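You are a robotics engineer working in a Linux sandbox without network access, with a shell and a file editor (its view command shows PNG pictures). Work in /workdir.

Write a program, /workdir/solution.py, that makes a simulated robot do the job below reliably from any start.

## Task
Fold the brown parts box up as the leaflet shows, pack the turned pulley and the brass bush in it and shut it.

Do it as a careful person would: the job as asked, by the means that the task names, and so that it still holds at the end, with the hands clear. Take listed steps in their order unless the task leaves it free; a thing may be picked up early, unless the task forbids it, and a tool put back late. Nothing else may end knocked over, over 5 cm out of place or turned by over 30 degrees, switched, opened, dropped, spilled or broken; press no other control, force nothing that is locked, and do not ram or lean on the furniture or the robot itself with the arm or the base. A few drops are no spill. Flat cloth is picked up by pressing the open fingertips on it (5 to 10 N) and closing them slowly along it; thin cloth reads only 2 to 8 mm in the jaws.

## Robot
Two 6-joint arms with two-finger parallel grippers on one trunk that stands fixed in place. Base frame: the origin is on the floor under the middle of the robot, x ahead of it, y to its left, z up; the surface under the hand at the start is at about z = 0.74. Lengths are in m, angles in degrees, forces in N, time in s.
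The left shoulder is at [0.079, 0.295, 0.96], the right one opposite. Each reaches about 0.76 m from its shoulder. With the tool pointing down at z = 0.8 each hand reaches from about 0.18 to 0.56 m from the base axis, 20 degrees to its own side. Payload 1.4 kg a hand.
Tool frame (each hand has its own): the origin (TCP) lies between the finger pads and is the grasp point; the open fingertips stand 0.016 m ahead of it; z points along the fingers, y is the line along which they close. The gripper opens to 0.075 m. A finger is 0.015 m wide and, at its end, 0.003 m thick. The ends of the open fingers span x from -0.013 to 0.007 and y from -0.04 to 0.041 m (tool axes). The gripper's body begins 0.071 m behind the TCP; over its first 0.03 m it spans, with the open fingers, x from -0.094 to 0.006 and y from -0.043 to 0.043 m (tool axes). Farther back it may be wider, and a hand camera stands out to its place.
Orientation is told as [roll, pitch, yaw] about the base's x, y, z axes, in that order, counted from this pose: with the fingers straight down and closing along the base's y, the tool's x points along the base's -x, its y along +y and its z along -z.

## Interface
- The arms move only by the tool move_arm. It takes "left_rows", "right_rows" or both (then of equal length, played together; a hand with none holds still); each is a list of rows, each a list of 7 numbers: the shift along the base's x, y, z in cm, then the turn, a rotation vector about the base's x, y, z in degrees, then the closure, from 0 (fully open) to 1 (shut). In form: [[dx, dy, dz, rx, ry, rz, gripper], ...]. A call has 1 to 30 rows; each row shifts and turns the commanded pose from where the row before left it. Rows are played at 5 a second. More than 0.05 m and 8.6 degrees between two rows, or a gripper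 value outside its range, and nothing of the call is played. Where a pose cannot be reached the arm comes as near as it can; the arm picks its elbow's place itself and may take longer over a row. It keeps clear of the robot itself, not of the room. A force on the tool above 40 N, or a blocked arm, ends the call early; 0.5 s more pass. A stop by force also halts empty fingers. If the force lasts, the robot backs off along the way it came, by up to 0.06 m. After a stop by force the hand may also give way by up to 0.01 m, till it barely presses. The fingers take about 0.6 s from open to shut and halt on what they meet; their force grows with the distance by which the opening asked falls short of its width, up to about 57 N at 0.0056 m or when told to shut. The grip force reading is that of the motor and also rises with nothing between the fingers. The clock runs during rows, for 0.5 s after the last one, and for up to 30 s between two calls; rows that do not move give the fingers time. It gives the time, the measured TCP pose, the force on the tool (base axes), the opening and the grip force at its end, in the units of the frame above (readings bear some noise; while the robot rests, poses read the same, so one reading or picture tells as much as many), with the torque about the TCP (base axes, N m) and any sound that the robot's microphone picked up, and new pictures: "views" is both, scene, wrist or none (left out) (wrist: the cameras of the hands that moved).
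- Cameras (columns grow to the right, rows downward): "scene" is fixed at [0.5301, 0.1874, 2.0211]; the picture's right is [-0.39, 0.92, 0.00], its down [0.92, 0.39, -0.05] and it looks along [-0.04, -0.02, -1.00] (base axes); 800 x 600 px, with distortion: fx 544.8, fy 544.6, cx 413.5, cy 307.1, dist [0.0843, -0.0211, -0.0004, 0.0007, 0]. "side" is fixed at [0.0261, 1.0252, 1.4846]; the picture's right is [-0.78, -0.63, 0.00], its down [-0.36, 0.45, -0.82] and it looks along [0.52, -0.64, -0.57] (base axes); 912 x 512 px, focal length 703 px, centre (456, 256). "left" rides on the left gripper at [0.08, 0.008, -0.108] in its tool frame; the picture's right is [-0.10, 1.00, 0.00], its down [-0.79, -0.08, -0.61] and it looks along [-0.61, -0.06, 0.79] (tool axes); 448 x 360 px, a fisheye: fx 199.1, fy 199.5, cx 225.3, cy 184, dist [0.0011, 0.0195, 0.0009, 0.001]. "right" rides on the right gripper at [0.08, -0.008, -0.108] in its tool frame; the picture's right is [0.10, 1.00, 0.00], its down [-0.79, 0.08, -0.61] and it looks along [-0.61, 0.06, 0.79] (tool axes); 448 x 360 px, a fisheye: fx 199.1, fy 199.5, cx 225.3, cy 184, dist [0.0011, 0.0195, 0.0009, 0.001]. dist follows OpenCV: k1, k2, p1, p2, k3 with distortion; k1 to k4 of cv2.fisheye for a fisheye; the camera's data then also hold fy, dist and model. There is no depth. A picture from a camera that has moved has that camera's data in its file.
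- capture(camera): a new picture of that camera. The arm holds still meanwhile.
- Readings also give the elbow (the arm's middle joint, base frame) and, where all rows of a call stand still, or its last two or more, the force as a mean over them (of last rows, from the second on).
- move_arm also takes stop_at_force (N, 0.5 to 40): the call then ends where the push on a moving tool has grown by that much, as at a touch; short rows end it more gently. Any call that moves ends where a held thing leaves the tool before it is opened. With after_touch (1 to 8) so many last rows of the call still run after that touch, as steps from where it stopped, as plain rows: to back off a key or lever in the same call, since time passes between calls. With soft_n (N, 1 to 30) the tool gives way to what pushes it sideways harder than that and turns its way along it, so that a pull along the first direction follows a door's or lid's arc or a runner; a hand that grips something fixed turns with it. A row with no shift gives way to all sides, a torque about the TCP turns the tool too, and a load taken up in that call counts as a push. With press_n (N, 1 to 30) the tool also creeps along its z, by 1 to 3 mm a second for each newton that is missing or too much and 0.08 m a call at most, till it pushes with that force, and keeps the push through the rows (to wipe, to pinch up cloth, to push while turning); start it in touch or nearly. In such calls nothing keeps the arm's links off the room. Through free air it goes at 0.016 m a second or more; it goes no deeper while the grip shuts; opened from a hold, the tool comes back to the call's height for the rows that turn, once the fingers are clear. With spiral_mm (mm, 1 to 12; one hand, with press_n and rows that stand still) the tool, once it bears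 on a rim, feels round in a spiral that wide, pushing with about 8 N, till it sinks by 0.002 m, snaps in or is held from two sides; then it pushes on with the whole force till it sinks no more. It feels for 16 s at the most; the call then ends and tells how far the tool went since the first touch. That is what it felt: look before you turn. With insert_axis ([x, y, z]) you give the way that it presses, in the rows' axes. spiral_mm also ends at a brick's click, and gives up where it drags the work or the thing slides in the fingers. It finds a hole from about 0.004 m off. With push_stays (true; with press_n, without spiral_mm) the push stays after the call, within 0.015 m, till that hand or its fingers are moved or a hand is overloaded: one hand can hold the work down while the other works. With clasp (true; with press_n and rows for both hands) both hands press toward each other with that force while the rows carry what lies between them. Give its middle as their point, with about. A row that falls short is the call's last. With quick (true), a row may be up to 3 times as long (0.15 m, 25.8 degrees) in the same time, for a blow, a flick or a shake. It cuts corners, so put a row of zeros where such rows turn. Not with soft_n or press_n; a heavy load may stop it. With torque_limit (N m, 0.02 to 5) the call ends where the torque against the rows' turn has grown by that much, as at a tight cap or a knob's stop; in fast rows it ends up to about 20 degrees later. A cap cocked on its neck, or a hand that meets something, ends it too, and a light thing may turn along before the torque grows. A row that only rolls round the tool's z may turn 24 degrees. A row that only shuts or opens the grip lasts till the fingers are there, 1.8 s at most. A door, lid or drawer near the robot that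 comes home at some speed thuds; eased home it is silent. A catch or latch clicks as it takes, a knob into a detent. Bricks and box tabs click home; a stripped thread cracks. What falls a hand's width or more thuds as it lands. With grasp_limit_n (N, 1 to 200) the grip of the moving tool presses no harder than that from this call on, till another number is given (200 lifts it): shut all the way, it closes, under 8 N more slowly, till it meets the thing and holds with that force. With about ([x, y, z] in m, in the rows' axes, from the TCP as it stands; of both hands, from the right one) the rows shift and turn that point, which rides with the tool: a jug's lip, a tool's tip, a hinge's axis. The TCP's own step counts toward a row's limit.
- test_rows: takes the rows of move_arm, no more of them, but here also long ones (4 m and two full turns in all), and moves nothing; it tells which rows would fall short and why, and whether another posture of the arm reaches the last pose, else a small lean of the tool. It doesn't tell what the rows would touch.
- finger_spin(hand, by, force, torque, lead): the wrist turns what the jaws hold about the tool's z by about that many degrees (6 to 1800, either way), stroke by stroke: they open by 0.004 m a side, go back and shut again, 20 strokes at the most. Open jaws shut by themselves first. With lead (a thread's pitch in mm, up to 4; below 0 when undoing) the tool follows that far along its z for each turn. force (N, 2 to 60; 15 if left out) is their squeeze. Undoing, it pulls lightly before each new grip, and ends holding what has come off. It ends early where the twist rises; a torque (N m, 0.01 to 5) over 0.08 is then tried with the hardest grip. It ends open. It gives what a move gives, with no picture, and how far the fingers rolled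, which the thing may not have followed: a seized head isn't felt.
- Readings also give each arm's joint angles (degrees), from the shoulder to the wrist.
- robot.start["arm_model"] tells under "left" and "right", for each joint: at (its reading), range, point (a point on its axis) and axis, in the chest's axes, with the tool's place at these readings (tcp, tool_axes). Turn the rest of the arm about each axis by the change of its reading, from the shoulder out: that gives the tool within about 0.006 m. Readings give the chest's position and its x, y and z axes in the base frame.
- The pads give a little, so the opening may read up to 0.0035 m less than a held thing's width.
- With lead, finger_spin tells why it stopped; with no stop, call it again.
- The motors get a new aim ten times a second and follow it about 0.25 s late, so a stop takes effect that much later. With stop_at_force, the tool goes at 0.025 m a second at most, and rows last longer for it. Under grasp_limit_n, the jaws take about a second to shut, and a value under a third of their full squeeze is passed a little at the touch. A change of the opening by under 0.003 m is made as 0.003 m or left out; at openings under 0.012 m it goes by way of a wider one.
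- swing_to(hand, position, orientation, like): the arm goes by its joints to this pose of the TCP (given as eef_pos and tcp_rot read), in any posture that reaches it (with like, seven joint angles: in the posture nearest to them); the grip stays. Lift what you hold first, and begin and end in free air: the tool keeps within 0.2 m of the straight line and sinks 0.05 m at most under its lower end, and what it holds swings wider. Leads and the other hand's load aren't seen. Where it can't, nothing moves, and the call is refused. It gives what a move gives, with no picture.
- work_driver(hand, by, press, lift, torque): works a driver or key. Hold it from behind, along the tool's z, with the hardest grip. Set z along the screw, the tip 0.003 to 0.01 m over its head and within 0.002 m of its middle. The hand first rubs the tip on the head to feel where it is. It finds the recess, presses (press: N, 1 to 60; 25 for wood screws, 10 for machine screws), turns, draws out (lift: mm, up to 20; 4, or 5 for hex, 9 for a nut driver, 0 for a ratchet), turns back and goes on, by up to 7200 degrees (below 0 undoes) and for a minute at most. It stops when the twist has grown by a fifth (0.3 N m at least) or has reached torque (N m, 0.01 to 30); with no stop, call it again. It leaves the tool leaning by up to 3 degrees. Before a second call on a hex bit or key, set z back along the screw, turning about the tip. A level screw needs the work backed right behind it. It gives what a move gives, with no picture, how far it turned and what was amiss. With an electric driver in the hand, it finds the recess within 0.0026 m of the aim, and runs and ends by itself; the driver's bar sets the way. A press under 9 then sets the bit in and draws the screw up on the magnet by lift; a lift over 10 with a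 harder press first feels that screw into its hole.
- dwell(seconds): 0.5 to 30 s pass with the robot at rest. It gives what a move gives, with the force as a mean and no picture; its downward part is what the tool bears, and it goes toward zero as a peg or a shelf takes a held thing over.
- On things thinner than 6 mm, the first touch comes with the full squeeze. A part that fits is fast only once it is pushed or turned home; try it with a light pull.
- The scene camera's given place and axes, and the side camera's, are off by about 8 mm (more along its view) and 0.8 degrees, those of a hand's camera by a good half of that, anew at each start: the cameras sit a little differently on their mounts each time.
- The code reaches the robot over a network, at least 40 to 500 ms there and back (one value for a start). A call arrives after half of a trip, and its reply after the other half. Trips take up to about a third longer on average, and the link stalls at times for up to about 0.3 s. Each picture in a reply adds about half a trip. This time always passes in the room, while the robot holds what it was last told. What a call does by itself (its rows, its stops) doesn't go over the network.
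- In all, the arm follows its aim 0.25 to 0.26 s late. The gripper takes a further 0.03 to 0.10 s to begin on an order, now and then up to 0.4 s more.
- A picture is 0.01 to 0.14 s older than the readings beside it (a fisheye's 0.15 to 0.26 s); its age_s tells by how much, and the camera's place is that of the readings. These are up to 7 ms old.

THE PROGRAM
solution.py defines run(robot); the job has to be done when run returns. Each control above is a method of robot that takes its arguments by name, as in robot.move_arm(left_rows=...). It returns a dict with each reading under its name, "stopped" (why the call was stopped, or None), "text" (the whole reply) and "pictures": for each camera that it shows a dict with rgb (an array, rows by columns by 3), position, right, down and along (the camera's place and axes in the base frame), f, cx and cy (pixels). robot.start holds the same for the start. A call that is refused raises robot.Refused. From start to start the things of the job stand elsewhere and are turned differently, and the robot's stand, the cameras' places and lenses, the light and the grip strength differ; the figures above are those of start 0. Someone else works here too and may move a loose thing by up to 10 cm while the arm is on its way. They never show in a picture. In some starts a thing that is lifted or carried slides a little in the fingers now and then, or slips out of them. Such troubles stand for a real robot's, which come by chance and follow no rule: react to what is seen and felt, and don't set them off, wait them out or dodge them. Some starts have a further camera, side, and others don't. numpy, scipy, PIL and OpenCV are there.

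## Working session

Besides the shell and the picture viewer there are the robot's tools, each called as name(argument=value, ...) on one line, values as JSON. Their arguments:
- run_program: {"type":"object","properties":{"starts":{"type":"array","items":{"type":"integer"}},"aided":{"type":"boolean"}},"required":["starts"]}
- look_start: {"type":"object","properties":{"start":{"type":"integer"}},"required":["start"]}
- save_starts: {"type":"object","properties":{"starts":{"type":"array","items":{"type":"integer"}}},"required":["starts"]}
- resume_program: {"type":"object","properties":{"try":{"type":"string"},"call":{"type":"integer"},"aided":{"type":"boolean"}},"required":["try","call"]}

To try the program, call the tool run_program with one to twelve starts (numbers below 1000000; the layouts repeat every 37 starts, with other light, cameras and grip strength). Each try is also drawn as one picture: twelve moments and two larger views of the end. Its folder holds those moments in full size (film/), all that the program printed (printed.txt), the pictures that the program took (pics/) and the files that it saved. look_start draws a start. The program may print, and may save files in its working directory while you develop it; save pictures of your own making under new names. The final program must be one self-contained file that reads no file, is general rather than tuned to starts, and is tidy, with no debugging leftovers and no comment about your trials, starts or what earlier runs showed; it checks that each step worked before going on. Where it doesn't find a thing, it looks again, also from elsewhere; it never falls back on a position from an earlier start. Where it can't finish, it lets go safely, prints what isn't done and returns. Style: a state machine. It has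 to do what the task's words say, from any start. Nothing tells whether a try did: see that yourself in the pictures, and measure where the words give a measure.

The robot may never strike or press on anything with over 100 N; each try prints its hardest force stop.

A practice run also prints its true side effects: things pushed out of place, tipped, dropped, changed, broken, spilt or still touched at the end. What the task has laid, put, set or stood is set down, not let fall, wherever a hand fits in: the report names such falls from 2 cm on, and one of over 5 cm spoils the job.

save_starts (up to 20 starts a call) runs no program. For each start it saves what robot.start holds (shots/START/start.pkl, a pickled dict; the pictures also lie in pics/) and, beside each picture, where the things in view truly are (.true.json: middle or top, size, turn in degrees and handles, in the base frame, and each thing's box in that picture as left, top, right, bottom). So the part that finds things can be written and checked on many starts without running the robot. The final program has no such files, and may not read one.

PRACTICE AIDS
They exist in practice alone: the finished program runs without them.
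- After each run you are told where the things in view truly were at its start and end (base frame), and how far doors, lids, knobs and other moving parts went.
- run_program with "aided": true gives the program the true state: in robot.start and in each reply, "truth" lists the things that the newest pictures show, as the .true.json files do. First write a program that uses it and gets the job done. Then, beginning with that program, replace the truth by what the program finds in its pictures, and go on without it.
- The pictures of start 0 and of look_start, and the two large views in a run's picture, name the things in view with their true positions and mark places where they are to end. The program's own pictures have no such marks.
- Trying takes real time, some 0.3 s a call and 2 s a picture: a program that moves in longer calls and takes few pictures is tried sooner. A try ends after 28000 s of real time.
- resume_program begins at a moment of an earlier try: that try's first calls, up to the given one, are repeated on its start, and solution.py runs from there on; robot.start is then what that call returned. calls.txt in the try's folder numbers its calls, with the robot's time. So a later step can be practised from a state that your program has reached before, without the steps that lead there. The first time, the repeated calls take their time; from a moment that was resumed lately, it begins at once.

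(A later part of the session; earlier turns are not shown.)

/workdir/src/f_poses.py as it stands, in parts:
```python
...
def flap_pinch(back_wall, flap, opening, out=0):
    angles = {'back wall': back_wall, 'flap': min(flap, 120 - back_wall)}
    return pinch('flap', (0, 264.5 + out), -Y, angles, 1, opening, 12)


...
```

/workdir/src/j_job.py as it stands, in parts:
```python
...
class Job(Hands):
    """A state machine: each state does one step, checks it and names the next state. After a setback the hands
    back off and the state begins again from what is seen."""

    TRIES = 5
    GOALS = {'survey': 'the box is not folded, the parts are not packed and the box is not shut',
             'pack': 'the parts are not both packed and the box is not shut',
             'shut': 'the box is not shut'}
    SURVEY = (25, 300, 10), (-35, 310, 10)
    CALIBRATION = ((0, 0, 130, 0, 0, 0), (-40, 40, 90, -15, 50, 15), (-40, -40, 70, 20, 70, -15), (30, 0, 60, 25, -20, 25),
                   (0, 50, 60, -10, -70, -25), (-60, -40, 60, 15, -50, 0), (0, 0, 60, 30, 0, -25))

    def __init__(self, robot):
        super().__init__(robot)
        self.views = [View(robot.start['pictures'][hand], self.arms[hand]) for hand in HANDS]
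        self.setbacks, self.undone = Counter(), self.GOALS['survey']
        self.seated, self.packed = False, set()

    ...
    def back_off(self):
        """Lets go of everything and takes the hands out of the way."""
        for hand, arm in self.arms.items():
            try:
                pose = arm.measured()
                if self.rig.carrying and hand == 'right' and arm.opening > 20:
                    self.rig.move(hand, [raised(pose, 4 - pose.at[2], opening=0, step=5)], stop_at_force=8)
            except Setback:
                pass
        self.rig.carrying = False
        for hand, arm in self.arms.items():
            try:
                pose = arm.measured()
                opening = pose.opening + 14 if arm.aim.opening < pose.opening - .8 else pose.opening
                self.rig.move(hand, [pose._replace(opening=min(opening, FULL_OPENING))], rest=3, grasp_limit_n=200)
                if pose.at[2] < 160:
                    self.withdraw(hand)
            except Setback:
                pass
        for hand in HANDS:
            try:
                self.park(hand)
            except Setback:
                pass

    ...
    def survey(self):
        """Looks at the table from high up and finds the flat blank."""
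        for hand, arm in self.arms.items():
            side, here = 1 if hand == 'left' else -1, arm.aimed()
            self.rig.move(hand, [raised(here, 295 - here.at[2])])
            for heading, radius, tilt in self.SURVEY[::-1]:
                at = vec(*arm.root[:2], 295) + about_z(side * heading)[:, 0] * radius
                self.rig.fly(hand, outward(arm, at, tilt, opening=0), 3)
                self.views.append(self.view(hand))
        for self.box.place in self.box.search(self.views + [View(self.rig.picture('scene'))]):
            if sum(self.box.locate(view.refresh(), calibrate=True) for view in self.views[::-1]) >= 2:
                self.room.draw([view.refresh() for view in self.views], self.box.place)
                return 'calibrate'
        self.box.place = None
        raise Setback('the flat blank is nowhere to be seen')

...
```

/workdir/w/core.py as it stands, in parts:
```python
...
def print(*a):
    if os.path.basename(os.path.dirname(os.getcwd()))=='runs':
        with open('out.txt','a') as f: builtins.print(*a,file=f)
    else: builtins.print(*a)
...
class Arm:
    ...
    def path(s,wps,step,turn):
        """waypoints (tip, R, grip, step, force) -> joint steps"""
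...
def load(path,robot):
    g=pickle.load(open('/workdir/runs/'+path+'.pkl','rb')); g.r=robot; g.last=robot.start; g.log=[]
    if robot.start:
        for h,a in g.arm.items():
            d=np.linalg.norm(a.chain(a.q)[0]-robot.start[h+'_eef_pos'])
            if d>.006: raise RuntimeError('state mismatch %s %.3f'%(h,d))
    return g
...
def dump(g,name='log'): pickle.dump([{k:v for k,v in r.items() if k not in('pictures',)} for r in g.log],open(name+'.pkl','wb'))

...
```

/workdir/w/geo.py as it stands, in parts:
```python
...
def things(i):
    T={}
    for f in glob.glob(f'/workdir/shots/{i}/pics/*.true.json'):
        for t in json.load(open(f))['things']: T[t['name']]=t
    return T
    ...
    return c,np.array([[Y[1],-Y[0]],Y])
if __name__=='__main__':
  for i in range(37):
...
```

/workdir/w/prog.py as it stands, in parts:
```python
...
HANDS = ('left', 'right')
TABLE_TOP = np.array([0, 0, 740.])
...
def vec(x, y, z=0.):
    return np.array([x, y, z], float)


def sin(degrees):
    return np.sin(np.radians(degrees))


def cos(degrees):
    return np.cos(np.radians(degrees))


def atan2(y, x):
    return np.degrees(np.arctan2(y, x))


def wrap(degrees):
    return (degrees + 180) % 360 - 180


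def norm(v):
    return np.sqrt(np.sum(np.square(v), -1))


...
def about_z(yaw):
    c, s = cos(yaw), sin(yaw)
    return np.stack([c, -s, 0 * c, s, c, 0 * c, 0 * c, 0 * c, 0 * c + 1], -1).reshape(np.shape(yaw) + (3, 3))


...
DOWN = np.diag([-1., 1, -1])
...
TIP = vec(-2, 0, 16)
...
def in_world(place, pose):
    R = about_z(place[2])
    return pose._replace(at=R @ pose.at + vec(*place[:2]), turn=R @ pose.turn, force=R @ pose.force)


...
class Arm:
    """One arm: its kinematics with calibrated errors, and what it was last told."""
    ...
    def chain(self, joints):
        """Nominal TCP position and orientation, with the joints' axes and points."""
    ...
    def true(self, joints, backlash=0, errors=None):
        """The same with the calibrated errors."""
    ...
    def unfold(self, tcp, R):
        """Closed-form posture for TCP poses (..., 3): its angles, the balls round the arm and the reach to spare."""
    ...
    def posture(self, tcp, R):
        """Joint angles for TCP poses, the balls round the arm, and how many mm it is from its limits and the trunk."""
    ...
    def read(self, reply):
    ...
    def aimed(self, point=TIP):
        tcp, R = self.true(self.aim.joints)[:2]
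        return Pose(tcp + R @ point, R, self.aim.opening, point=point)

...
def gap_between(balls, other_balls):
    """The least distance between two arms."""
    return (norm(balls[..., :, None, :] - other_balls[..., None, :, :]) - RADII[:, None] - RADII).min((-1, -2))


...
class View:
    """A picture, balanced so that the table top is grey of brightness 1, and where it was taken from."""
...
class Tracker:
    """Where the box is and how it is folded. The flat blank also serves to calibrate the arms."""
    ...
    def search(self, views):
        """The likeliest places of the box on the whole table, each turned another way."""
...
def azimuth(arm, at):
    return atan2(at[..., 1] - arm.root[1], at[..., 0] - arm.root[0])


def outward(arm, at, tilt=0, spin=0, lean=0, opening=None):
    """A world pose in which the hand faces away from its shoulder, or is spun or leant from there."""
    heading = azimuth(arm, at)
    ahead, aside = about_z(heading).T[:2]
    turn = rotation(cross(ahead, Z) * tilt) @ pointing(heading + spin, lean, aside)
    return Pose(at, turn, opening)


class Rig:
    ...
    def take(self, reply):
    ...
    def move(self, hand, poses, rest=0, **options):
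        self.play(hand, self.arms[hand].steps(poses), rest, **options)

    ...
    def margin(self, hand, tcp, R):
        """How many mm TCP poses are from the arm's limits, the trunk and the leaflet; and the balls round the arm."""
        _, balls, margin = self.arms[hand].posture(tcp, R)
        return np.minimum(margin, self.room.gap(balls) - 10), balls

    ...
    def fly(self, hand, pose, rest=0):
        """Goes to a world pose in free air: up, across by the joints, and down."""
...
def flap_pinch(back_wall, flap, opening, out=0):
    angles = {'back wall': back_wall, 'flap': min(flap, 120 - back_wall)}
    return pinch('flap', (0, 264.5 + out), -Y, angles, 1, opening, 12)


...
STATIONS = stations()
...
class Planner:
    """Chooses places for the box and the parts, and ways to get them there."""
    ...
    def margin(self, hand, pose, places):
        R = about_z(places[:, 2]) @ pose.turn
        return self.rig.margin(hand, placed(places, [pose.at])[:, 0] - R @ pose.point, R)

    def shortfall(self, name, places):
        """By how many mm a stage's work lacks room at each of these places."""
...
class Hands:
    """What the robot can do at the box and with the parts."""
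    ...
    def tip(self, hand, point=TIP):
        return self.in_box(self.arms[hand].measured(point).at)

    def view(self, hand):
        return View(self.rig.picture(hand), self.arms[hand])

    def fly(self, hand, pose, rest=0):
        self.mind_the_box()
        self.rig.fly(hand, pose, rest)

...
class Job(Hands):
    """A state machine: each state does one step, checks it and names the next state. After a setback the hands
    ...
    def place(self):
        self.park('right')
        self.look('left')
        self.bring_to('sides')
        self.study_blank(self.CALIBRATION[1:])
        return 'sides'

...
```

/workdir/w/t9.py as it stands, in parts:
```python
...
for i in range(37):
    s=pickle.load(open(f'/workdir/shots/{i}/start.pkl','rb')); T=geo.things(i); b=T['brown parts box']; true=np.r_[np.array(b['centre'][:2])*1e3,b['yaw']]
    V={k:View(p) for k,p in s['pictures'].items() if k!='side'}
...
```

```bash
cd /workdir && df -h /workdir | tail -1 && cat > w/dbg.py <<'EOF'
"""dev harness: logs, truth comparison, checkpoints"""
import sys,os,pickle,time,shutil,json,traceback,functools
import numpy as np, cv2
import prog
from prog import *
CFG={}
exec(open('/workdir/w/cfg.py').read(),CFG)
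OUT=None; STATE=dict(calls=0,time=0.,truth={},depth=0,job=None,nview=0)
SHORT={'left side':'ls','right side':'rs','left front ear':'lfe','right front ear':'rfe','left back ear':'lbe','right back ear':'rbe','front wall':'fw','wall top':'wt','inner wall':'iw','back wall':'bw','lid':'l','flap':'fl','left wing':'lw','right wing':'rw'}
TRUE={'flap':'lid flap','left wing':'left lid wing','right wing':'right lid wing'}
def log(*a):
    OUT.write('%4d %6.1f '%(STATE['calls'],STATE['time'])+' '*STATE['depth']+' '.join(fmt(x) for x in a)+'\n'); OUT.flush()
def fmt(x):
    if isinstance(x,np.ndarray): return '['+' '.join('%.1f'%v for v in x.ravel()[:9])+']'
    if isinstance(x,(float,np.floating)): return '%.1f'%x
    if isinstance(x,Fold): return x.name
    if isinstance(x,Part): return x.name
    if isinstance(x,Pose): return fmt(x.at)
    if isinstance(x,dict): return ' '.join('%s%.0f'%(SHORT.get(k,k),v) for k,v in x.items() if abs(v)>1.5)
    if isinstance(x,list) and len(x)>3: return '[..%d]'%len(x)
    if isinstance(x,(tuple,list)): return '('+','.join(fmt(v) for v in x)+')'
    return str(x)
def true_place(T):
    b=T.get('brown parts box')
    if not b: return None
    c=np.array(b['centre'][:2]); y=np.radians(b['yaw'])
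    P=[T['brown parts box '+n]['centre'][:2] for n in ('lid','inner wall','back wall','wall top','front wall','lid flap') if 'brown parts box '+n in T]+[c]
    P=np.array(P); yaw=b['yaw']
    if len(P)>2:
        u,s,v=np.linalg.svd(P-P.mean(0)); Y_=v[0]
        if Y_@np.array([-np.sin(y),np.cos(y)])<0: Y_=-Y_
        y2=np.degrees(np.arctan2(-Y_[0],Y_[1]))
        if abs(wrap(y2-yaw))<.7: yaw=y2
    return np.r_[c*1e3,yaw]
def true_angles(T):
    return {n:T['brown parts box '+TRUE.get(n,n)]['now'] for n in SHORT if 'brown parts box '+TRUE.get(n,n) in T}
def true_parts(T):
    return {k:np.array(T[n]['centre'])*1e3-TABLE_TOP for k,n in (('pulley','turned pulley'),('bush','brass bush')) if n in T}
class Proxy:
    def __init__(s,r): s.r=r; s.start=r.start; s.Refused=r.Refused; s.aided='truth' in r.start
    def __getattr__(s,name):
        def call(**k):
            STATE['calls']+=1
            try: rep=getattr(s.r,name)(**k)
            except s.r.Refused as e:
                log('REFUSED',name,e); raise
            STATE['time']=rep.get('time',STATE['time']); STATE['reply']=rep
            if name=='capture' and 'truth' in rep: STATE['truth']={t['name']:t for t in rep['truth']}
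            if rep.get('stopped'): log('STOPPED',rep['stopped'])
            for line in rep['text'].splitlines():
                if line.startswith('heard') or 'out of reach' in line: log('TEXT',line[:200])
            return rep
        return call
def peek(label='',cam='scene'):
    job=STATE['job']; r=job.rig.robot
    if not r.aided and cam=='scene' : return
    if cam not in r.start['pictures'] and cam=='side': cam='scene'
    job.rig.take(r.capture(camera=cam)); T=STATE['truth']
    if T: log('TRUE',label,true_place(T),'tilt',T.get('brown parts box',{}).get('tilt'),true_angles(T),*[k[0]+fmt(v) for k,v in true_parts(T).items()])
def traced(cls,name,after=None,quiet=False):
    f=getattr(cls,name)
    @functools.wraps(f)
    def g(self,*a,**k):
        if not quiet: log(name,*a)
        STATE['depth']+=1
        try:
            res=f(self,*a,**k)
            if after: after(self,res,*a,**k)
            return res
        finally: STATE['depth']-=1
    setattr(cls,name,g)
def save_view(view,**extra):
    STATE['nview']+=1
    lens={k:v for k,v in view.lens.items() if k!='rgb'}
    pickle.dump(dict(lens=lens,png=cv2.imencode('.png',view.lens['rgb'][...,::-1])[1],arm=view.arm,truth=getattr(view,'truth',None),**extra),open('v%03d.pkl'%STATE['nview'],'wb'))
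    return 'v%d'%STATE['nview']
def install():
    vi=View.__init__
    def view_init(s,*a,**k): vi(s,*a,**k); s.truth=STATE['truth']
    View.__init__=view_init
    fe=prog.fit_edges
    def fit(*a,**k): STATE['fit']=fe(*a,**k); return STATE['fit']
    prog.fit_edges=fit
    lo=Tracker.locate
    def locate(s,view,guesses=({},),calibrate=False):
        before=s.place; n=save_view(view,place=s.place,angles=dict(s.angles),guesses=guesses,calibrate=calibrate,spread=s.spread.copy(),kind='box'); t=time.process_time(); les=sum(s.lessons.values())
        ok=lo(s,view,guesses,calibrate); f=STATE['fit']; T=view.truth; tp=true_place(T) if T else None
        d=lambda a,b: vec(*(a-b)[:2],wrap(a[2]-b[2]))
        log('locate',n,view.arm.hand[0],'OK' if ok else 'FAIL','L'*(sum(s.lessons.values())-les),'m%d c%.2f'%(f.matched,f.conflict),s.place,'mv',d(s.place,before),*(('err',d(s.place,tp)) if tp is not None else ()),
            *(('|',{k:s.angles.get(k,0) for k in guesses[0]}) if guesses[0] else ()),*(('| T',true_angles(T)) if T and not calibrate else ()),'%.1fs'%(time.process_time()-t))
        return ok
    Tracker.locate=locate
    sp=Hands.spot_part
    fp=prog.find_part
    def find_part_(*a,**k): STATE['part']=fp(*a,**k); return STATE['part']
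    prog.find_part=find_part_
    def spot_part(s,view,part,*a,**k):
        at=sp(s,view,part,*a,**k); n=save_view(view,kind='part',part=part.name,args=a); tp=true_parts(view.truth or {}).get(part.name); best,cl=STATE['part'][:2]
        log('spot',n,part,'OK' if at is not None else 'none','%.2f'%cl,best[:2],*(('err',(best-tp)[:2]) if tp is not None else ()))
        return at
    Hands.spot_part=spot_part
    for name in CFG.get('TRACE',()):
        if hasattr(Job,name): traced(Job,name,after=(lambda s,res,*a,n=name,**k: peek(n)) if name in CFG.get('PEEK',()) else None)
    if CFG.get('GO'):
        def after(s,res,hand,*poses,**k):
            if STATE.get('state') in CFG['GO']:
                p=poses[-1]; r=STATE['reply']
                log('go',hand[0],p.at,'miss',s.tip(hand,p.point)-p.at,'op',s.arms[hand].opening,'F',np.array(r[hand+'_contact_force'])@about_z(s.box.place[2]))
                if STATE.get('state') in CFG.get('PEEKGO',()): peek(cam=CFG.get('CAM','scene'))
        traced(Job,'go',after=after,quiet=True)
    en=Job.enter
    def enter(s,state):
        STATE['state']=state; STATE['depth']=0
        robot,s.rig.robot=s.rig.robot,None; views,s.views=s.views,(s.views if state in('survey','calibrate','clear') else [])
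        pickle.dump((s,state,STATE['calls']),open('s_%s_%d.pkl'%(state,STATE['calls']),'wb')); s.rig.robot,s.views=robot,views
        log('=====',state)
        if state==CFG.get('STOP'): peek('stop'); return 'done'
        try: return en(s,state)
        except (Setback,robot.Refused) as e:
            tb=traceback.extract_tb(e.__traceback__)
            log('SETBACK',e,'@',' '.join('%s:%d'%(f.name,f.lineno) for f in tb if f.filename.endswith('prog.py'))); peek('setback',CFG.get('CAM','scene'))
            if sum(s.setbacks.values())>=CFG.get('MAXSET',99): return 'done'
            raise
    Job.enter=enter
    if 'patch' in CFG: CFG['patch'](sys.modules[__name__])
def run(robot):
    global OUT
    OUT=open('out.txt','w'); shutil.copy('/workdir/w/prog.py','prog_used.txt'); install(); t0=time.time()
    robot=Proxy(robot); STATE['truth']={t['name']:t for t in robot.start.get('truth',[])}; STATE['time']=robot.start.get('time',0)
    if CFG.get('RESUME'):
        job,state,STATE['calls']=pickle.load(open(CFG['RESUME'],'rb')); job.rig.robot=robot; state=CFG.get('STATE') or state
        for arm in job.arms.values(): arm.read(robot.start)
    else: job,state=Job(robot),'survey'
    STATE['job']=job
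    try:
        if 'script' in CFG: CFG['script'](job,sys.modules[__name__])
        else: job.run(state)
    except Exception: log('CRASH',traceback.format_exc()); print(traceback.format_exc()[-400:])
    log('END setbacks',str(dict(job.setbacks)),'real %.0f s cpu %.0f s'%(time.time()-t0,time.process_time()))
def load_view(path):
    d=pickle.load(open(path,'rb')); d['view']=View(dict(d['lens'],rgb=cv2.imdecode(d['png'],1)[...,::-1]),d['arm']); return d
EOF
cat > w/cfg.py <<'EOF'
TRACE='look approach hold push_blank carry_box bring_to poke fold_over turn_ear find pick set_down back_off study_blank raise_back_wall tuck'.split()
PEEK='poke'.split()
GO=()
STOP='sides'
MAXSET=3
EOF
cat > build <<'EOF'
#!/bin/bash
# ./build        -> dev stub (w/dbg.py + w/cfg.py drive w/prog.py);  ./build final -> clean file
cd /workdir; cat src/[a-y]_*.py > w/prog.py
if [ "$1" = final ]; then cp w/prog.py solution.py; else printf "import sys\nsys.path.insert(0, '/workdir/w')\ndef run(robot):\n    import dbg\n    dbg.run(robot)\n" > solution.py; fi
EOF
rm src/zz_debug.py; ./build; python -c "
import pickle; s=pickle.load(open('shots/0/start.pkl','rb')); print({k:(v if k not in('pictures','arm_model','text') else '..') for k,v in s.items()}); print({k:v for k,v in s['pictures']['left'].items() if k!='rgb'})"
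```

```text
/dev/vda        252G  2.0G   80G   3% /
{'stopped': None, 'text': '..', 'time': 0.0, 'left_eef_pos': [0.3293, 0.2202, 0.9898], 'left_tcp_rot': [0.3, -0.3, -0.3], 'left_contact_force': [-0.9, 0.1, 0.2], 'left_wrist_torque': [0.0, 0.03, 0.01], 'left_opening': 0.0752, 'left_finger_force': 0.1, 'left_joint angles': [14.5, 11.0, 0.0, 90.2, 78.5, 90.4, 14.2], 'left_elbow': [0.1281, 0.2819, 1.219], 'right_eef_pos': [0.2874, -0.418, 0.99], 'right_tcp_rot': [-0.2, 1.3, -0.4], 'right_contact_force': [-0.3, -0.2, -0.2], 'right_wrist_torque': [0.02, 0.02, 0.01], 'right_opening': 0.0752, 'right_finger_force': 0.0, 'right_joint angles': [-23.1, 6.2, 0.0, 95.9, 78.9, 90.7, -22.7], 'right_elbow': [0.1049, -0.3189, 1.2221], 'chest position': [-0.0, -0.0, 0.9598], 'chest axes': [[1.0, 0.0, 0.0], [0.0, 1.0, 0.0], [0.0, 0.0, 1.0]], 'pictures': '..', 'arm_model': '..'}
{'position': array([0.2495, 0.2283, 1.0971]), 'right': array([0.1038, 0.9946, 0.0035]), 'down': array([ 0.7835, -0.0838,  0.6156]), 'along': array([ 0.6126, -0.0611, -0.788 ]), 'f': 199.1, 'cx': 225.3, 'cy': 184.0, 'fy': 199.5, 'dist': array([0.0011, 0.0195, 0.0009, 0.001 ]), 'model': 'fisheye', 'age_s': 0.224}
```

```bash
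cd /workdir && cat > w/dry2.py <<'EOF'
"""dry run of the program with an ideal fake robot and no vision"""
import sys,pickle,time,traceback; sys.path.insert(0,'/workdir/w')
import prog,geo,numpy as np
from prog import *
class Fake:
    class Refused(Exception): pass
    def __init__(s,i):
        s.start=pickle.load(open(f'/workdir/shots/{i}/start.pkl','rb')); s.t=0; s.n=0; s.pics=0; s.mingap=(999,''); s.job=None; s.openings={h:75 for h in HANDS}
    def reply(s,**k):
        r=dict(s.start,stopped=None,text='heard: click, click',time=s.t); s.n+=1
        for h,a in s.job.arms.items():
            p,R=a.chain(a.aim.joints)[:2]; R=R@DOWN
            r[h+'_eef_pos']=(p+TABLE_TOP)/1e3; r[h+'_tcp_rot']=[atan2(R[2,1],R[2,2]),atan2(-R[2,0],np.hypot(*R[:2,0])),atan2(R[1,0],R[0,0])]
            j=np.zeros(7); j[a.JOINTS]=a.aim.joints; r[h+'_joint angles']=j
            o=a.aim.opening
            if o<2:
                o=2; tip=a.aimed().at
                for f in traceback.walk_stack(None):
                    if f[0].f_code.co_name in('pick','set_down'): o=f[0].f_locals['part'].width
            r[h+'_opening']=o/1e3
        g=gap_between(*(a.unfold(*a.true(a.aim.joints)[:2])[1] for a in s.job.arms.values()))
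        if g<s.mingap[0]: s.mingap=(round(g),[f[0].f_code.co_name+':%d'%f[1] for f in traceback.walk_stack(None) if 'prog' in f[0].f_code.co_filename][3:6])
        return r
    def move_arm(s,left_rows=None,right_rows=None,**k):
        for rows in left_rows,right_rows:
            if rows is not None:
                rows=np.array(rows); assert 1<=len(rows)<=30 and norm(rows[:,:3]).max()<5 and norm(rows[:,3:6]).max()<8.6 and 0<=rows[:,6].min() and rows[:,6].max()<=1
                n=len(rows)
        s.t+=n/5+.9; return s.reply()
    def dwell(s,seconds): s.t+=seconds; return s.reply()
    def capture(s,camera): s.t+=.6; s.pics+=1; return s.reply()
    def swing_to(s,**k): return s.reply()
def main(i,verbose=False):
    T=geo.things(i); b=T['brown parts box']; true=np.r_[np.array(b['centre'][:2])*1e3,b['yaw']]
    parts={k:np.array(T[n]['centre'])*(1e3,1e3,0) for k,n in (('pulley','turned pulley'),('bush','brass bush'))}
    r=Fake(i); job=r.job=Job(r); V=[View(r.start['pictures'][k]) for k in ('scene','left','right')]
    draw=job.room.draw; job.room.draw=lambda views,place: draw(V,true)
    job.view=lambda hand: (r.capture(hand),(lambda v:(setattr(v,'arm',job.arms[hand]),v)[1])(copy(V[1])))[1]
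    job.box.search=lambda views:[true]
    def locate(view,guesses=({},),calibrate=False):
        job.box.lessons[view.arm.hand]+=1
        for n in guesses[0]: job.box.angles.setdefault(n,0)
        return True
    job.box.locate=locate
    job.spot_part=lambda view,part,*a,**k: parts[part.name]
    sd=job.set_down
    def set_down(part,start,end,*a): sd(part,start,end,*a); parts[part.name]=end.at*(1,1,0); info.append('set %s %s'%(part.name[0],np.rint(end.at[:2])))
    job.set_down=set_down; info=[]; cnt=Counter()
    for n in 'push_blank','carry_box':
        def w(*a,f=getattr(job,n),n=n): cnt[n]+=1; f(*a); verbose and print(n,np.rint(job.box.place))
        setattr(job,n,w)
    en=job.enter
    def enter(state):
        if verbose: print(state,round(r.t),r.n,r.mingap); r.mingap=(999,'')
        try: return en(state)
        except Setback as e:
            info.append('SETBACK %s %s @%s'%(state,e,' '.join('%s:%d'%(f.name,f.lineno) for f in traceback.extract_tb(e.__traceback__) if 'prog' in f.filename))); return 'done'
    job.enter=enter; t=time.time()
    import io,contextlib
    with contextlib.redirect_stdout(sys.stdout if verbose else io.StringIO()): job.run()
    print(i,np.rint(true),dict(cnt),'t%d n%d p%d cpu%d'%(r.t,r.n,r.pics,time.time()-t),r.mingap,*info,flush=True)
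    if verbose and job.planner: print({k:(np.rint(v),job.planner.shortfall(k,v[None])) for k,v in job.planner.places.items()})
    return job
if __name__=='__main__':
    ids=[int(a) for a in sys.argv[1:] if a!='v']
    for i in ids or range(37): main(i,'v' in sys.argv)
EOF
python w/dry2.py 10 v
```

```text
survey 0 0 (999, '')
The box is folded, packed and shut.
10 [ 341.   69. -101.] {} t0 n0 p0 cpu0 (999, '') SETBACK survey the left hand cannot reach [320. 111. 273.] @enter:1581 survey:1614 move:856 steps:394 joints_for:360
```

```bash
cd /workdir && cat > w/t10.py <<'EOF'
import sys,pickle; sys.path.insert(0,'/workdir/w')
from prog import *
s=pickle.load(open('shots/10/start.pkl','rb')); a=Arm('left',s); print(a.low,a.high,a.root)
for tilt in -15,0,10,20,30,45:
  print('tilt',tilt)
  for z in 50,150,200,250,295,340:
    rs=np.arange(100,560,10); m=[]
    for r in rs:
        p=outward(a,vec(a.root[0]+r,a.root[1],z),tilt); m.append(a.posture(p.at-p.turn@TIP,p.turn)[2])
    ok=rs[np.array(m)>5]; print('  z',z,(ok.min(),ok.max()) if len(ok) else None,end='')
  print()
for i in range(0,37):
    s=pickle.load(open(f'shots/{i}/start.pkl','rb')); print(i,s['left_eef_pos'],s['right_eef_pos'],end='; ')
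EOF
python w/t10.py | sed 's/np.int64//g' | cut -c1-2500
```

```text
[-148.  -88.    2.  -88.    2. -118.] [173. 118. 175.  88. 178. 118.] [ 60. 300. 220.]
tilt -15
  z 50 ((120), (400))  z 150 ((120), (330))  z 200 ((100), (250))  z 250 None  z 295 None  z 340 None
tilt 0
  z 50 ((130), (480))  z 150 ((120), (440))  z 200 ((100), (390))  z 250 ((150), (310))  z 295 None  z 340 None
tilt 10
  z 50 ((140), (520))  z 150 ((120), (490))  z 200 ((100), (470))  z 250 ((110), (420))  z 295 ((200), (320))  z 340 None
tilt 20
  z 50 ((260), (550))  z 150 ((120), (540))  z 200 ((100), (520))  z 250 ((100), (490))  z 295 ((140), (440))  z 340 ((230), (350))
tilt 30
  z 50 ((280), (550))  z 150 ((120), (550))  z 200 ((100), (550))  z 250 ((100), (540))  z 295 ((110), (510))  z 340 ((150), (470))
tilt 45
  z 50 ((290), (550))  z 150 ((140), (550))  z 200 ((100), (550))  z 250 ((100), (550))  z 295 ((100), (550))  z 340 ((100), (550))
0 [0.3293, 0.2202, 0.9898] [0.2874, -0.418, 0.99]; 1 [0.3184, 0.1078, 0.9741] [0.3051, -0.1317, 1.0031]; 2 [0.2718, 0.2899, 1.0202] [0.2709, 0.008, 0.9522]; 3 [0.3063, 0.1354, 0.9523] [0.3386, -0.2004, 0.9514]; 4 [0.3694, 0.2227, 0.9512] [0.3111, -0.1168, 0.9516]; 5 [0.3427, 0.5025, 0.9521] [0.3766, -0.2292, 0.9518]; 6 [0.3191, 0.1032, 0.9523] [0.3492, -0.182, 0.9523]; 7 [0.3574, 0.1705, 0.9514] [0.2521, -0.475, 0.9781]; 8 [0.2949, 0.1554, 0.9967] [0.3054, -0.1312, 0.9854]; 9 [0.3204, 0.0882, 0.9522] [0.3556, -0.1707, 0.9519]; 10 [0.3177, 0.1106, 0.9858] [0.3601, -0.1595, 0.9527]; 11 [0.3137, 0.106, 0.9524] [0.3341, -0.2086, 0.9905]; 12 [0.2434, 0.4819, 0.9824] [0.3455, -0.4903, 0.9533]; 13 [0.2679, 0.0472, 0.9534] [0.3424, -0.196, 0.9514]; 14 [0.2292, 0.3201, 0.9752] [0.3139, -0.3583, 0.9481]; 15 [0.3226, 0.2266, 0.9985] [0.2876, -0.4262, 0.998]; 16 [0.2624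, 0.461, 0.9925] [0.2616, -0.4634, 0.9946]; 17 [0.3405, 0.5023, 0.9517] [0.358, -0.1642, 0.9523]; 18 [0.2791, 0.2818, 1.0186] [0.2695, -0.0233, 0.9526]; 19 [0.3211, 0.2298, 0.9512] [0.2698, -0.031, 0.9527]; 20 [0.2634, 0.46, 1.0083] [0.3234, -0.5241, 0.9531]; 21 [0.2649, 0.2955, 0.9936] [0.3073, -0.3749, 0.9475]; 22 [0.2945, 0.1546, 1.0245] [0.3143, -0.1126, 0.9523]; 23 [0.3553, 0.1755, 0.9522] [0.3731, -0.205, 0.9525]; 24 [0.3191, 0.235, 1.0083] [0.2923, -0.4107, 0.9799]; 25 [0.279, 0.1834, 1.0049] [0.2974, -0.4023, 0.9475]; 26 [0.3383, 0.2036, 0.9515] [0.3485, -0.4868, 0.9517]; 27 [0.3328, 0.2133, 0.9899] [0.2614, -0.0726, 1.0132]; 28 [0.3456, 0.3352, 0.9515] [0.2715, -0.007, 0.9526]; 29 [0.3089, 0.3706, 0.9493] [0.343, -0.2988, 0.9889]; 30 [0.3587, 0.1667, 0.9528] [0.3553, -0.1691, 0.9523]; 31 [0.3057, 0.1365, 0.9845] [0.3461, -0.4911, 0.951]; 32 [0.3073, 0.1348, 0.9978] [0.2888, -0.1656, 0.9974]; 33 [0.2705, 0.2899, 0.9789] [0.3044, -0.3834, 0.9485]; 34 [0.3784, 0.2418, 0.9517] [0.2935, -0.4138, 0.9515]; 35 [0.3335, 0.2578, 0.9516] [0.3802, -0.4342, 0.9514]; 36 [0.3042, 0.143, 1.0055] [0.3331, -0.2113, 0.9825]; 
```

```bash
cd /workdir && python - <<'EOF'
import re
p='src/j_job.py'; s=open(p).read()
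s=s.replace("    SURVEY = (25, 300, 10), (-35, 310, 10)\n","")
old=s[s.index("        for hand, arm in self.arms.items():\n            side, here"):s.index("        for self.box.place in self.box.search(self.views + ")]
new='''        def lookout(arm, heading, radius):
            return outward(arm, vec(*arm.root[:2], 290) + about_z(heading)[:, 0] * radius, 16, opening=0)

        for hand, arm in self.arms.items():
            self.rig.move(hand, [lookout(arm, azimuth(arm, arm.aimed().at), 260)])
        for heading, radius in (20, 200), (-35, 220):
            for side, (hand, arm) in zip((1, -1), self.arms.items()):
                self.rig.fly(hand, lookout(arm, side * heading, radius), 3)
                self.views.append(self.view(hand))
'''
s=s.replace(old,new); open(p,'w').write(s)
EOF
./build; python w/dry2.py 10 v
```

```text
survey 0 0 (999, '')
calibrate 21 11 (166, ['run:1569'])
clear 62 29 (68, ['run:1569'])
place 107 53 (68, ['find:1489', 'pick:1513', 'clear:1656'])
push_blank [375.   9. -97.]
sides 187 89 (120, ['place:1665', 'enter:1580', 'run:1569'])
ears 305 133 (33, ['run:1569'])
front_wall 546 213 (11, ['run:1569'])
carry_box [360. -60.  -0.]
roll 629 246 (25, ['front_wall:1699', 'enter:1580', 'run:1569'])
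wings 698 284 (41, ['enter:1580', 'run:1569'])
carry_box [285.   0. -90.]
flap 839 338 (42, ['wings:1757', 'enter:1580', 'run:1569'])
carry_box [ 395. -205.   20.]
back_wall 921 371 (23, ['enter:1580', 'run:1569'])
The box is folded, packed and shut.
10 [ 341.   69. -101.] {'push_blank': 1, 'carry_box': 3} t944 n380 p71 cpu13 (286, ['enter:1580', 'run:1569']) set p [ 550. -350.] set b [ 460. -410.] SETBACK back_wall the left hand cannot reach [334. -39. 151.] @enter:1580 back_wall:1791 go:1283 move:856 steps:394 joints_for:360
{'sides': (array([385.,   0., -90.]), array([0.])), 'ears': (array([385.,   0., -90.]), array([0.])), 'front': (array([360., -60.,   0.]), array([0.])), 'wings': (array([285.,   0., -90.]), array([0.])), 'lid': (array([ 395., -205.,   20.]), array([3.59047085]))}
```

```bash
cd /workdir && cat > w/t11.py <<'EOF'
import sys,pickle; sys.path.insert(0,'/workdir/w')
from prog import *
import dry2
r=dry2.Fake(10); job=Job(r); P=Planner(job.rig,job.room)
for name,st in STATIONS.items():
    if len(sys.argv)>1 and name!=sys.argv[1]: continue
    place=st.usual[None] if len(sys.argv)<3 else np.array([list(map(float,sys.argv[2:5]))]); print(name,place,P.places[name],P.shortfall(name,place))
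    for m in st.moments:
        o=[]; B=[]
        for h,p in m.items():
            mg,b=P.margin(h,p,place); B.append(b); w=in_world(place[0],p); j=job.arms[h].posture(w.at-w.turn@w.point,w.turn)[0]
            o.append('%s %s m%.0f q%s'%(h[0],np.rint(p.at).astype(int),mg[0],np.rint(j).astype(int)))
        print('  ',' | '.join(o),'gap %.0f'%gap_between(*B)[0] if len(B)==2 else '')
EOF
python w/t11.py lid; grep -n "A_\|A2\|moveto\|carry\|relocate" runs/04[89]_start10/solution.py | head; cat runs/049_start10/solution.py | head -70; grep -h "box" runs/049_start10/out.txt | head -5
```

```text
lid [[355. -65.   0.]] [ 395. -205.   20.] [187.8744796]
   l [  0 294   0] m87 q[ 10  34 117  28  81  10] | r [  0 152   3] m87 q[43 52 87 24 72 45] gap 39
   l [  0 290   0] m87 q[  2  34 118  26  65   3] | r [  0 152   3] m87 q[43 52 87 24 72 45] gap 64
   l [  0 235  40] m91 q[ 12  29 116  30  66  13] | r [  0 152   3] m87 q[43 52 87 24 72 45] gap 36
   l [  0 227  39] m90 q[ 13  29 116  29  66  14] | r [  0 152   3] m87 q[43 52 87 24 72 45] gap 31
   l [  0 280  69] m-176 q[ -4  14 136  32  55 175] | r [  0 -58  61] m90 q[ 11  29 118  25  53  14] gap 324
   l [  0 210  40] m87 q[  7  32 119  23  52   9] | r [  0 -58  61] m90 q[ 11  29 118  25  53  14] gap 261
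   l [  0  10 134] m126 q[36 30 97 28 60 42] | r [  0 -58  61] m90 q[ 11  29 118  25  53  14] gap 69
   r [  0 -16 102] m121 q[ 27  27 102  44  76  28] | l [ 0 62  0] m87 q[36 45 99 24 74 37] gap 26
   r [  0 -33  62] m101 q[31 35 97 48 90 31] | l [ 0 62  0] m87 q[36 45 99 24 74 37] gap 30
   r [-40   3   7] m13 q[ 44  30 119  19 100  43] 
   r [26  3  7] m79 q[ 37  38 105  25  99  36] 
runs/048_start10/solution.py:6:    home(g,'left'); carry(g,'right','rs',(130,0),(-1,0),dict(rs=90.5),[(.285,0,D(-90))]); g.ang()
runs/049_start10/solution.py:6:    home(g,'left'); home(g,'right'); carry(g,'right','rs',(130,0),(-1,0),dict(rs=90.5),[(.33,-.04,D(-45)),(.355,-.065,D(0))]); g.ang()
import sys,os
sys.path.insert(0,'/workdir/w')
from ops import *
def run(robot):
    g=load('048_start10/wings',robot); tru(g); h='left'; o='right'
    home(g,'left'); home(g,'right'); carry(g,'right','rs',(130,0),(-1,0),dict(rs=90.5),[(.33,-.04,D(-45)),(.355,-.065,D(0))]); g.ang()
    home(g,o); hold2(g,o,(0,152),head(g,o,0,25,90),18); tru(g)
    R=orient(g,h,(0,1),9,g.W(0,282,0)); g.go(h,turn_to(g,h,(0,292,100),R,.5))
    poke(g,h,(0,232.5),(0,1),50,'lf',top=28)
    fold2(g,h,(0,232.5),(0,1),50,'lf',9,103,lean=25); g.save('flap')
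    up(g,o); R=head(g,o,0,38,90); g.go(o,turn_to(g,o,(0,-57,75),R,1)+[wp(g,(0,-57,61),R,1,5),wp(g,(0,-57,61),R,1,5,(0,2,-12))],rest=1); g.show(o)
    if not robot.start: g.angles['lid flap']=60
    liftchain(g,h); g.save('lifted')
   box moved [0. 0. 0.]
   box moved [ 0.6  3.  -2. ]
 box [0.353, -0.066, 0.742] -2.0 0 {'fw': 90, 'iw': 98, 'lbe': 82, 'lfe': 90, 'llw': 91, 'ls': 90, 'rbe': 84, 'rfe': 90, 'rlw': 99, 'rs': 90, 'wt': 81}
   box moved [0. 0. 0.]
 box [0.353, -0.066, 0.741] -2.0 0 {'fw': 90, 'iw': 98, 'lbe': 82, 'lfe': 90, 'llw': 91, 'ls': 90, 'lf': 10, 'rbe': 84, 'rfe': 90, 'rlw': 99, 'rs': 90, 'wt': 81}
```

```bash
cd /workdir && sed -i "s/return pinch('flap', (0, 264.5 + out), -Y, angles, 1, opening, 12)/return pinch('flap', (0, 264.5 + out), -Y, angles, -1, opening, 12)/" src/f_poses.py && ./build && python w/dry2.py 10 v && (python w/dry2.py $(seq 0 2 36) > /tmp/d0.txt 2>&1 & python w/dry2.py $(seq 1 2 36) > /tmp/d1.txt 2>&1 &)
```

```text
survey 0 0 (999, '')
calibrate 21 11 (166, ['run:1569'])
clear 62 29 (68, ['run:1569'])
place 107 53 (68, ['find:1489', 'pick:1513', 'clear:1656'])
push_blank [375.   9. -97.]
sides 188 89 (120, ['place:1665', 'enter:1580', 'run:1569'])
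ears 306 133 (33, ['run:1569'])
front_wall 547 213 (11, ['run:1569'])
carry_box [360. -60.  -0.]
roll 630 246 (25, ['front_wall:1699', 'enter:1580', 'run:1569'])
wings 699 284 (41, ['enter:1580', 'run:1569'])
carry_box [285.   0. -90.]
flap 840 338 (42, ['wings:1757', 'enter:1580', 'run:1569'])
carry_box [355. -65.   0.]
back_wall 918 370 (23, ['enter:1580', 'run:1569'])
The box is folded, packed and shut.
10 [ 341.   69. -101.] {'push_blank': 1, 'carry_box': 3} t934 n378 p71 cpu12 (286, ['back_wall:1790', 'enter:1580', 'run:1569']) set p [ 420. -370.] set b [ 540. -350.] SETBACK back_wall the left hand cannot reach [355.  89. 166.] @enter:1580 back_wall:1791 go:1283 move:856 steps:394 joints_for:360
{'sides': (array([385.,   0., -90.]), array([0.])), 'ears': (array([385.,   0., -90.]), array([0.])), 'front': (array([360., -60.,   0.]), array([0.])), 'wings': (array([285.,   0., -90.]), array([0.])), 'lid': (array([355., -65.,   0.]), array([0.]))}
```

run_program(starts=[10], aided=true)

```text
start 10: the program ran to its end; ended at 8 s after 4 calls; force stops 0; side effects: none; picture: runs/061_start10/film.png
truly, at the start (base frame, m): brown parts box middle [0.341, 0.069, 0.741], turned -101.0 degrees; turned pulley middle [0.417, -0.137, 0.748], turned 157.0 degrees; brown parts box inside top [0.343, 0.068, 0.743], turned -101.0 degrees; brass bush middle [0.46, -0.23, 0.749], turned 157.0 degrees; brown parts box right back ear middle [0.405, -0.066, 0.741], turned to 0.0 degrees (shut 90.0, open 0.0); brown parts box right side middle [0.319, -0.05, 0.741], turned to -0.0 degrees (shut 90.0, open 0.0); brown parts box front wall middle [0.252, 0.085, 0.741], turned to -0.0 degrees (shut 90.0, open 0.0); brown parts box left side middle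 [0.364, 0.187, 0.741], turned to -0.0 degrees (shut 90.0, open 0.0); brown parts box wall top middle [0.22, 0.091, 0.741], turned to -0.0 degrees (shut 90.0, open 0.0); brown parts box left front ear middle [0.277, 0.203, 0.741], turned to -0.0 degrees (shut 90.0, open 0.0); brown parts box right lid wing middle [0.498, -0.07, 0.741], turned to 0.0 degrees (shut 90.0, open 0.0); brown parts box right front ear middle [0.233, -0.034, 0.741], turned to -0.0 degrees (shut 90.0, open 0.0); brown parts box back wall middle [0.431, 0.052, 0.741], turned to -0.0 degrees (shut 90.0, open 0.0); brown parts box inner wall middle [0.189, 0.097, 0.741], turned to -0.0 degrees (shut 90.0, open 0.0); brown parts box left back ear middle [0.45, 0.171, 0.741], turned to 0.0 degrees (shut 90.0, open 0.0); brown parts box lid middle [0.515, 0.036, 0.741], turned to -0.0 degrees (shut 90.0, open 0.0)
truly, at the end (base frame, m): brown parts box middle [0.341, 0.069, 0.741], turned -101.0 degrees; turned pulley middle [0.417, -0.137, 0.748], turned 157.0 degrees; brown parts box inside top [0.343, 0.068, 0.743], turned -101.0 degrees; brass bush middle [0.46, -0.23, 0.749], turned 157.0 degrees; brown parts box right side middle [0.319, -0.05, 0.741], turned to -0.0 degrees (shut 90.0, open 0.0); brown parts box left front ear middle [0.277, 0.203, 0.741], turned to -0.0 degrees (shut 90.0, open 0.0); brown parts box right front ear middle [0.233, -0.034, 0.741], turned to -0.0 degrees (shut 90.0, open 0.0); brown parts box right back ear middle [0.405, -0.066, 0.741], turned to 0.0 degrees (shut 90.0, open 0.0); brown parts box left side middle [0.364, 0.187, 0.741], turned to -0.0 degrees (shut 90.0, open 0.0); brown parts box right lid wing middle [0.498, -0.07, 0.741], turned to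 0.0 degrees (shut 90.0, open 0.0); brown parts box inner wall middle [0.189, 0.097, 0.741], turned to -0.0 degrees (shut 90.0, open 0.0); brown parts box wall top middle [0.22, 0.091, 0.741], turned to -0.0 degrees (shut 90.0, open 0.0); brown parts box front wall middle [0.252, 0.085, 0.741], turned to -0.0 degrees (shut 90.0, open 0.0); brown parts box back wall middle [0.431, 0.052, 0.741], turned to -0.0 degrees (shut 90.0, open 0.0); brown parts box left back ear middle [0.45, 0.171, 0.741], turned to 0.0 degrees (shut 90.0, open 0.0); brown parts box lid middle [0.515, 0.036, 0.741], turned to -0.0 degrees (shut 90.0, open 0.0)
truly, parts that move: brown parts box right back ear turns from 90 (shut) to 0 (open) degrees: 0 at the start, 0 to 0 on the way, 0 at the end; brown parts box right side turns from 90 (shut) to 0 (open) degrees: -0 at the start, -0 to -0 on the way, -0 at the end; brown parts box front wall turns from 90 (shut) to 0 (open) degrees: -0 at the start, -0 to -0 on the way, -0 at the end; brown parts box left side turns from 90 (shut) to 0 (open) degrees: -0 at the start, -0 to -0 on the way, -0 at the end; brown parts box wall top turns from 90 (shut) to 0 (open) degrees: -0 at the start, -0 to -0 on the way, -0 at the end; brown parts box left front ear turns from 90 (shut) to 0 (open) degrees: -0 at the start, -0 to -0 on the way, -0 at the end; brown parts box right lid wing turns from 90 (shut) to 0 (open) degrees: 0 at the start, 0 to 0 on the way, 0 at the end; brown parts box right front ear turns from 90 (shut) to 0 (open) degrees: -0 at the start, -0 to -0 on the way, -0 at the end
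re
    return self.take(self.robot.capture(camera=camera))['pictures'][camera]
           ~~~~~~~~~^^^^^^^^^^^^^^^^^^^^^^^^^^^^^^^^^^^
  File "/workdir/w/prog.py", line 811, in take
    arm.read(reply)
    ~~~~~~~~^^^^^^^
  File "/workdir/w/prog.py", line 364, in read
    roll, pitch, yaw = reply[self.hand + '_tcp_rot']
                       ~~~~~^^^^^^^^^^^^^^^^^^^^^^^^
KeyError: 'left_tcp_rot'
```

```bash
cd /workdir && grep -n "def liftchain" -A22 w/ops.py; python - <<'EOF'
import sys,pickle; sys.path.insert(0,'/workdir/w')
from prog import *
s=pickle.load(open('shots/10/start.pkl','rb')); a=Arm('left',s)
for bw in 0,11,22,33,44,55:
    p=in_world(vec(355,-65,0),flap_pinch(bw,55,0)); j,_,m=a.posture(p.at-p.turn@TIP,p.turn); print(bw,p.at.round(),p.turn[:,2].round(2),j.round(),m.round())
EOF
cat /tmp/d0.txt /tmp/d1.txt | cut -c1-260
```

```text
170:def liftchain(g,h,top=55):
171-    a=g.arm[h]; a.point=TIP; f=A(g)['lf']
172-    def at(b,w,back=0):
173-        ang=dict(bw=b,lf=min(f,120-b)); P,R=grasp(g,'lf',(0,232.5+32+back),(0,-1),ang,1)
174-        if abs(roll6(g,h,P,R))>100: P,R=grasp(g,'lf',(0,232.5+32+back),(0,-1),ang,-1)
175-        return P,R,1-w/75.2
176-    g.go(h,turn_to(g,h,*at(0,30,50))+[wp(g,*at(0,30),12)]); g.go(h,[wp(g,*at(0,0))]); g.show(h,'pinch')
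177-    g.go(h,[wp(g,*at(b,0),12) for b in np.linspace(0,top,6)],rest=1); g.took(g.r.dwell(seconds=6)); g.ang('up')
178-    g.go(h,[wp(g,*at(b,0),12) for b in np.linspace(top,.6*(top-12),4)]); b=.6*(top-12); g.go(h,[wp(g,*at(b,30))]); g.go(h,[wp(g,*at(b,30,50))]); g.ang('left')
179-def pushlid(g,h,seq,s=100,lean=30):
180-    a=g.arm[h]; u=np.array([0,1.,0]); R=orient(g,h,u,lean,g.W(0,100,0)); a.point=pad(R,g,u,.5); f=u*np.sin(D(lean))+Z*np.cos(D(lean))
181-    def at(b,l,F):
182-        ang=dict(bw=b,l=l); E=on('l',(0,232.5,0),ang); d=dirn('l',u,ang); P=E-min(112.9-s,12+b/5)*(f if b+l<90-lean else d); P[2]=max(P[2],2)
183-        return wp(g,P,R,.5,10,dirn('l',Z,ang)*F-d*np.interp(b,[30,70],[3,0]))
184-    for part in seq:
185-        g.go(h,[at(*x) for x in part],rest=1); g.show(h,str(part[-1])); g.ang()
186-def fold2(g,h,o,u,L,n,t0,t1,k=.15,lean=25,secs=8,s=12,jam=0,tilt=0):
187-    a=g.arm[h]; o=np.array([*o,1.5]); u=np.array([*u,0.]); c=g.W(*(o+u*L)); R=orient(g,h,u,lean,c); a.point=pad(R,g,u,.5)
188-    f=u*np.sin(D(lean))+Z*np.cos(D(lean)); d=lambda t:u*np.cos(D(t))+Z*np.sin(D(t))
189-    g.go(h,[wp(g,o+u*(L+9)+Z*6,R,.5,10),wp(g,o+u*(L+7)-Z*1.5,R,.5,5,-3*Z)],rest=1); z=g.toB(a.tip()[0])[2]+.7
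190-    E=o+d(t0)*L-d(t0+90)*1.5; s0=max(0,(E[2]-1)/f[2])
191-    def at(t,load=1):
192-        ss=np.interp(t,[40,80],[s0,s]); P=o+d(t)*L-d(t+90)*1.5-ss*d(max(t,90-lean))-d(t+90)*3*max(0,np.sin(D(t-90+lean)))+Z*(z-1)
0 [355. 186.  28.] [ 0.   -0.57 -0.82] [  2.  34. 118.  27.  55.   2.] 87.0
11 [355. 177.  63.] [ 0.   -0.41 -0.91] [  8.  26. 115.  35.  66.   9.] 96.0
22 [355. 162.  97.] [ 0.   -0.22 -0.97] [ 16.  23. 109.  45.  78.  16.] 118.0
33 [355. 141. 127.] [ 0.   -0.03 -1.  ] [24. 24. 97. 57. 88. 24.] 86.0
44 [355. 115. 152.] [ 0.    0.16 -0.99] [32. 31. 82. 72. 98. 33.] 42.0
55 [355.  84. 172.] [ 0.    0.34 -0.94] [ 40.  44.  59.  90. 105.  41.] -13.0
0 [430. 181. -91.] {'push_blank': 1, 'carry_box': 4} t945 n389 p73 cpu10 (-10, ['calibrate:1641', 'enter:1580', 'run:1569']) set p [ 320. -360.] set b [ 600. -330.] SETBACK back_wall the left hand cannot reach [355.  89. 166.] @enter:1580 back_wall:1791 go:128
2 [345. 261.  23.] {'push_blank': 4, 'carry_box': 3} t992 n403 p77 cpu13 (-32, ['find:1489', 'pick:1513', 'clear:1656']) set p [ 560. -340.] set b [ 320. -340.] SETBACK back_wall the left hand cannot reach [355.  89. 166.] @enter:1580 back_wall:1791 go:1283 mo
4 [ 409.  167. -130.] {'push_blank': 2, 'carry_box': 3} t943 n385 p73 cpu12 (8, ['find:1489', 'pick:1513', 'clear:1656']) set p [ 320. -360.] set b [ 420. -370.] SETBACK back_wall the left hand cannot reach [355.  89. 166.] @enter:1580 back_wall:1791 go:1283 m
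1 [ 419.   79. -121.] {'push_blank': 1, 'carry_box': 3} t929 n379 p71 cpu9 (11, ['run:1569']) set p [ 310. -380.] set b [ 440. -370.] SETBACK back_wall the left hand cannot reach [355.  89. 166.] @enter:1580 back_wall:1791 go:1283 move:856 steps:394 joints_for
3 [392.  66. -69.] {'push_blank': 1, 'carry_box': 3} t931 n378 p71 cpu12 (11, ['run:1569']) set p [ 320. -360.] set b [ 560. -340.] SETBACK back_wall the left hand cannot reach [355.  89. 166.] @enter:1580 back_wall:1791 go:1283 move:856 steps:394 joints_for:3
5 [ 424.  133. -138.] {'push_blank': 2} t526 n210 p49 cpu8 (11, ['run:1569']) set p [ 410. -380.] set b [ 310. -410.] SETBACK ears the left hand finds no free way @enter:1580 ears:1684 turn_ear:1461 approach:1336 fly:1296 fly:899
```

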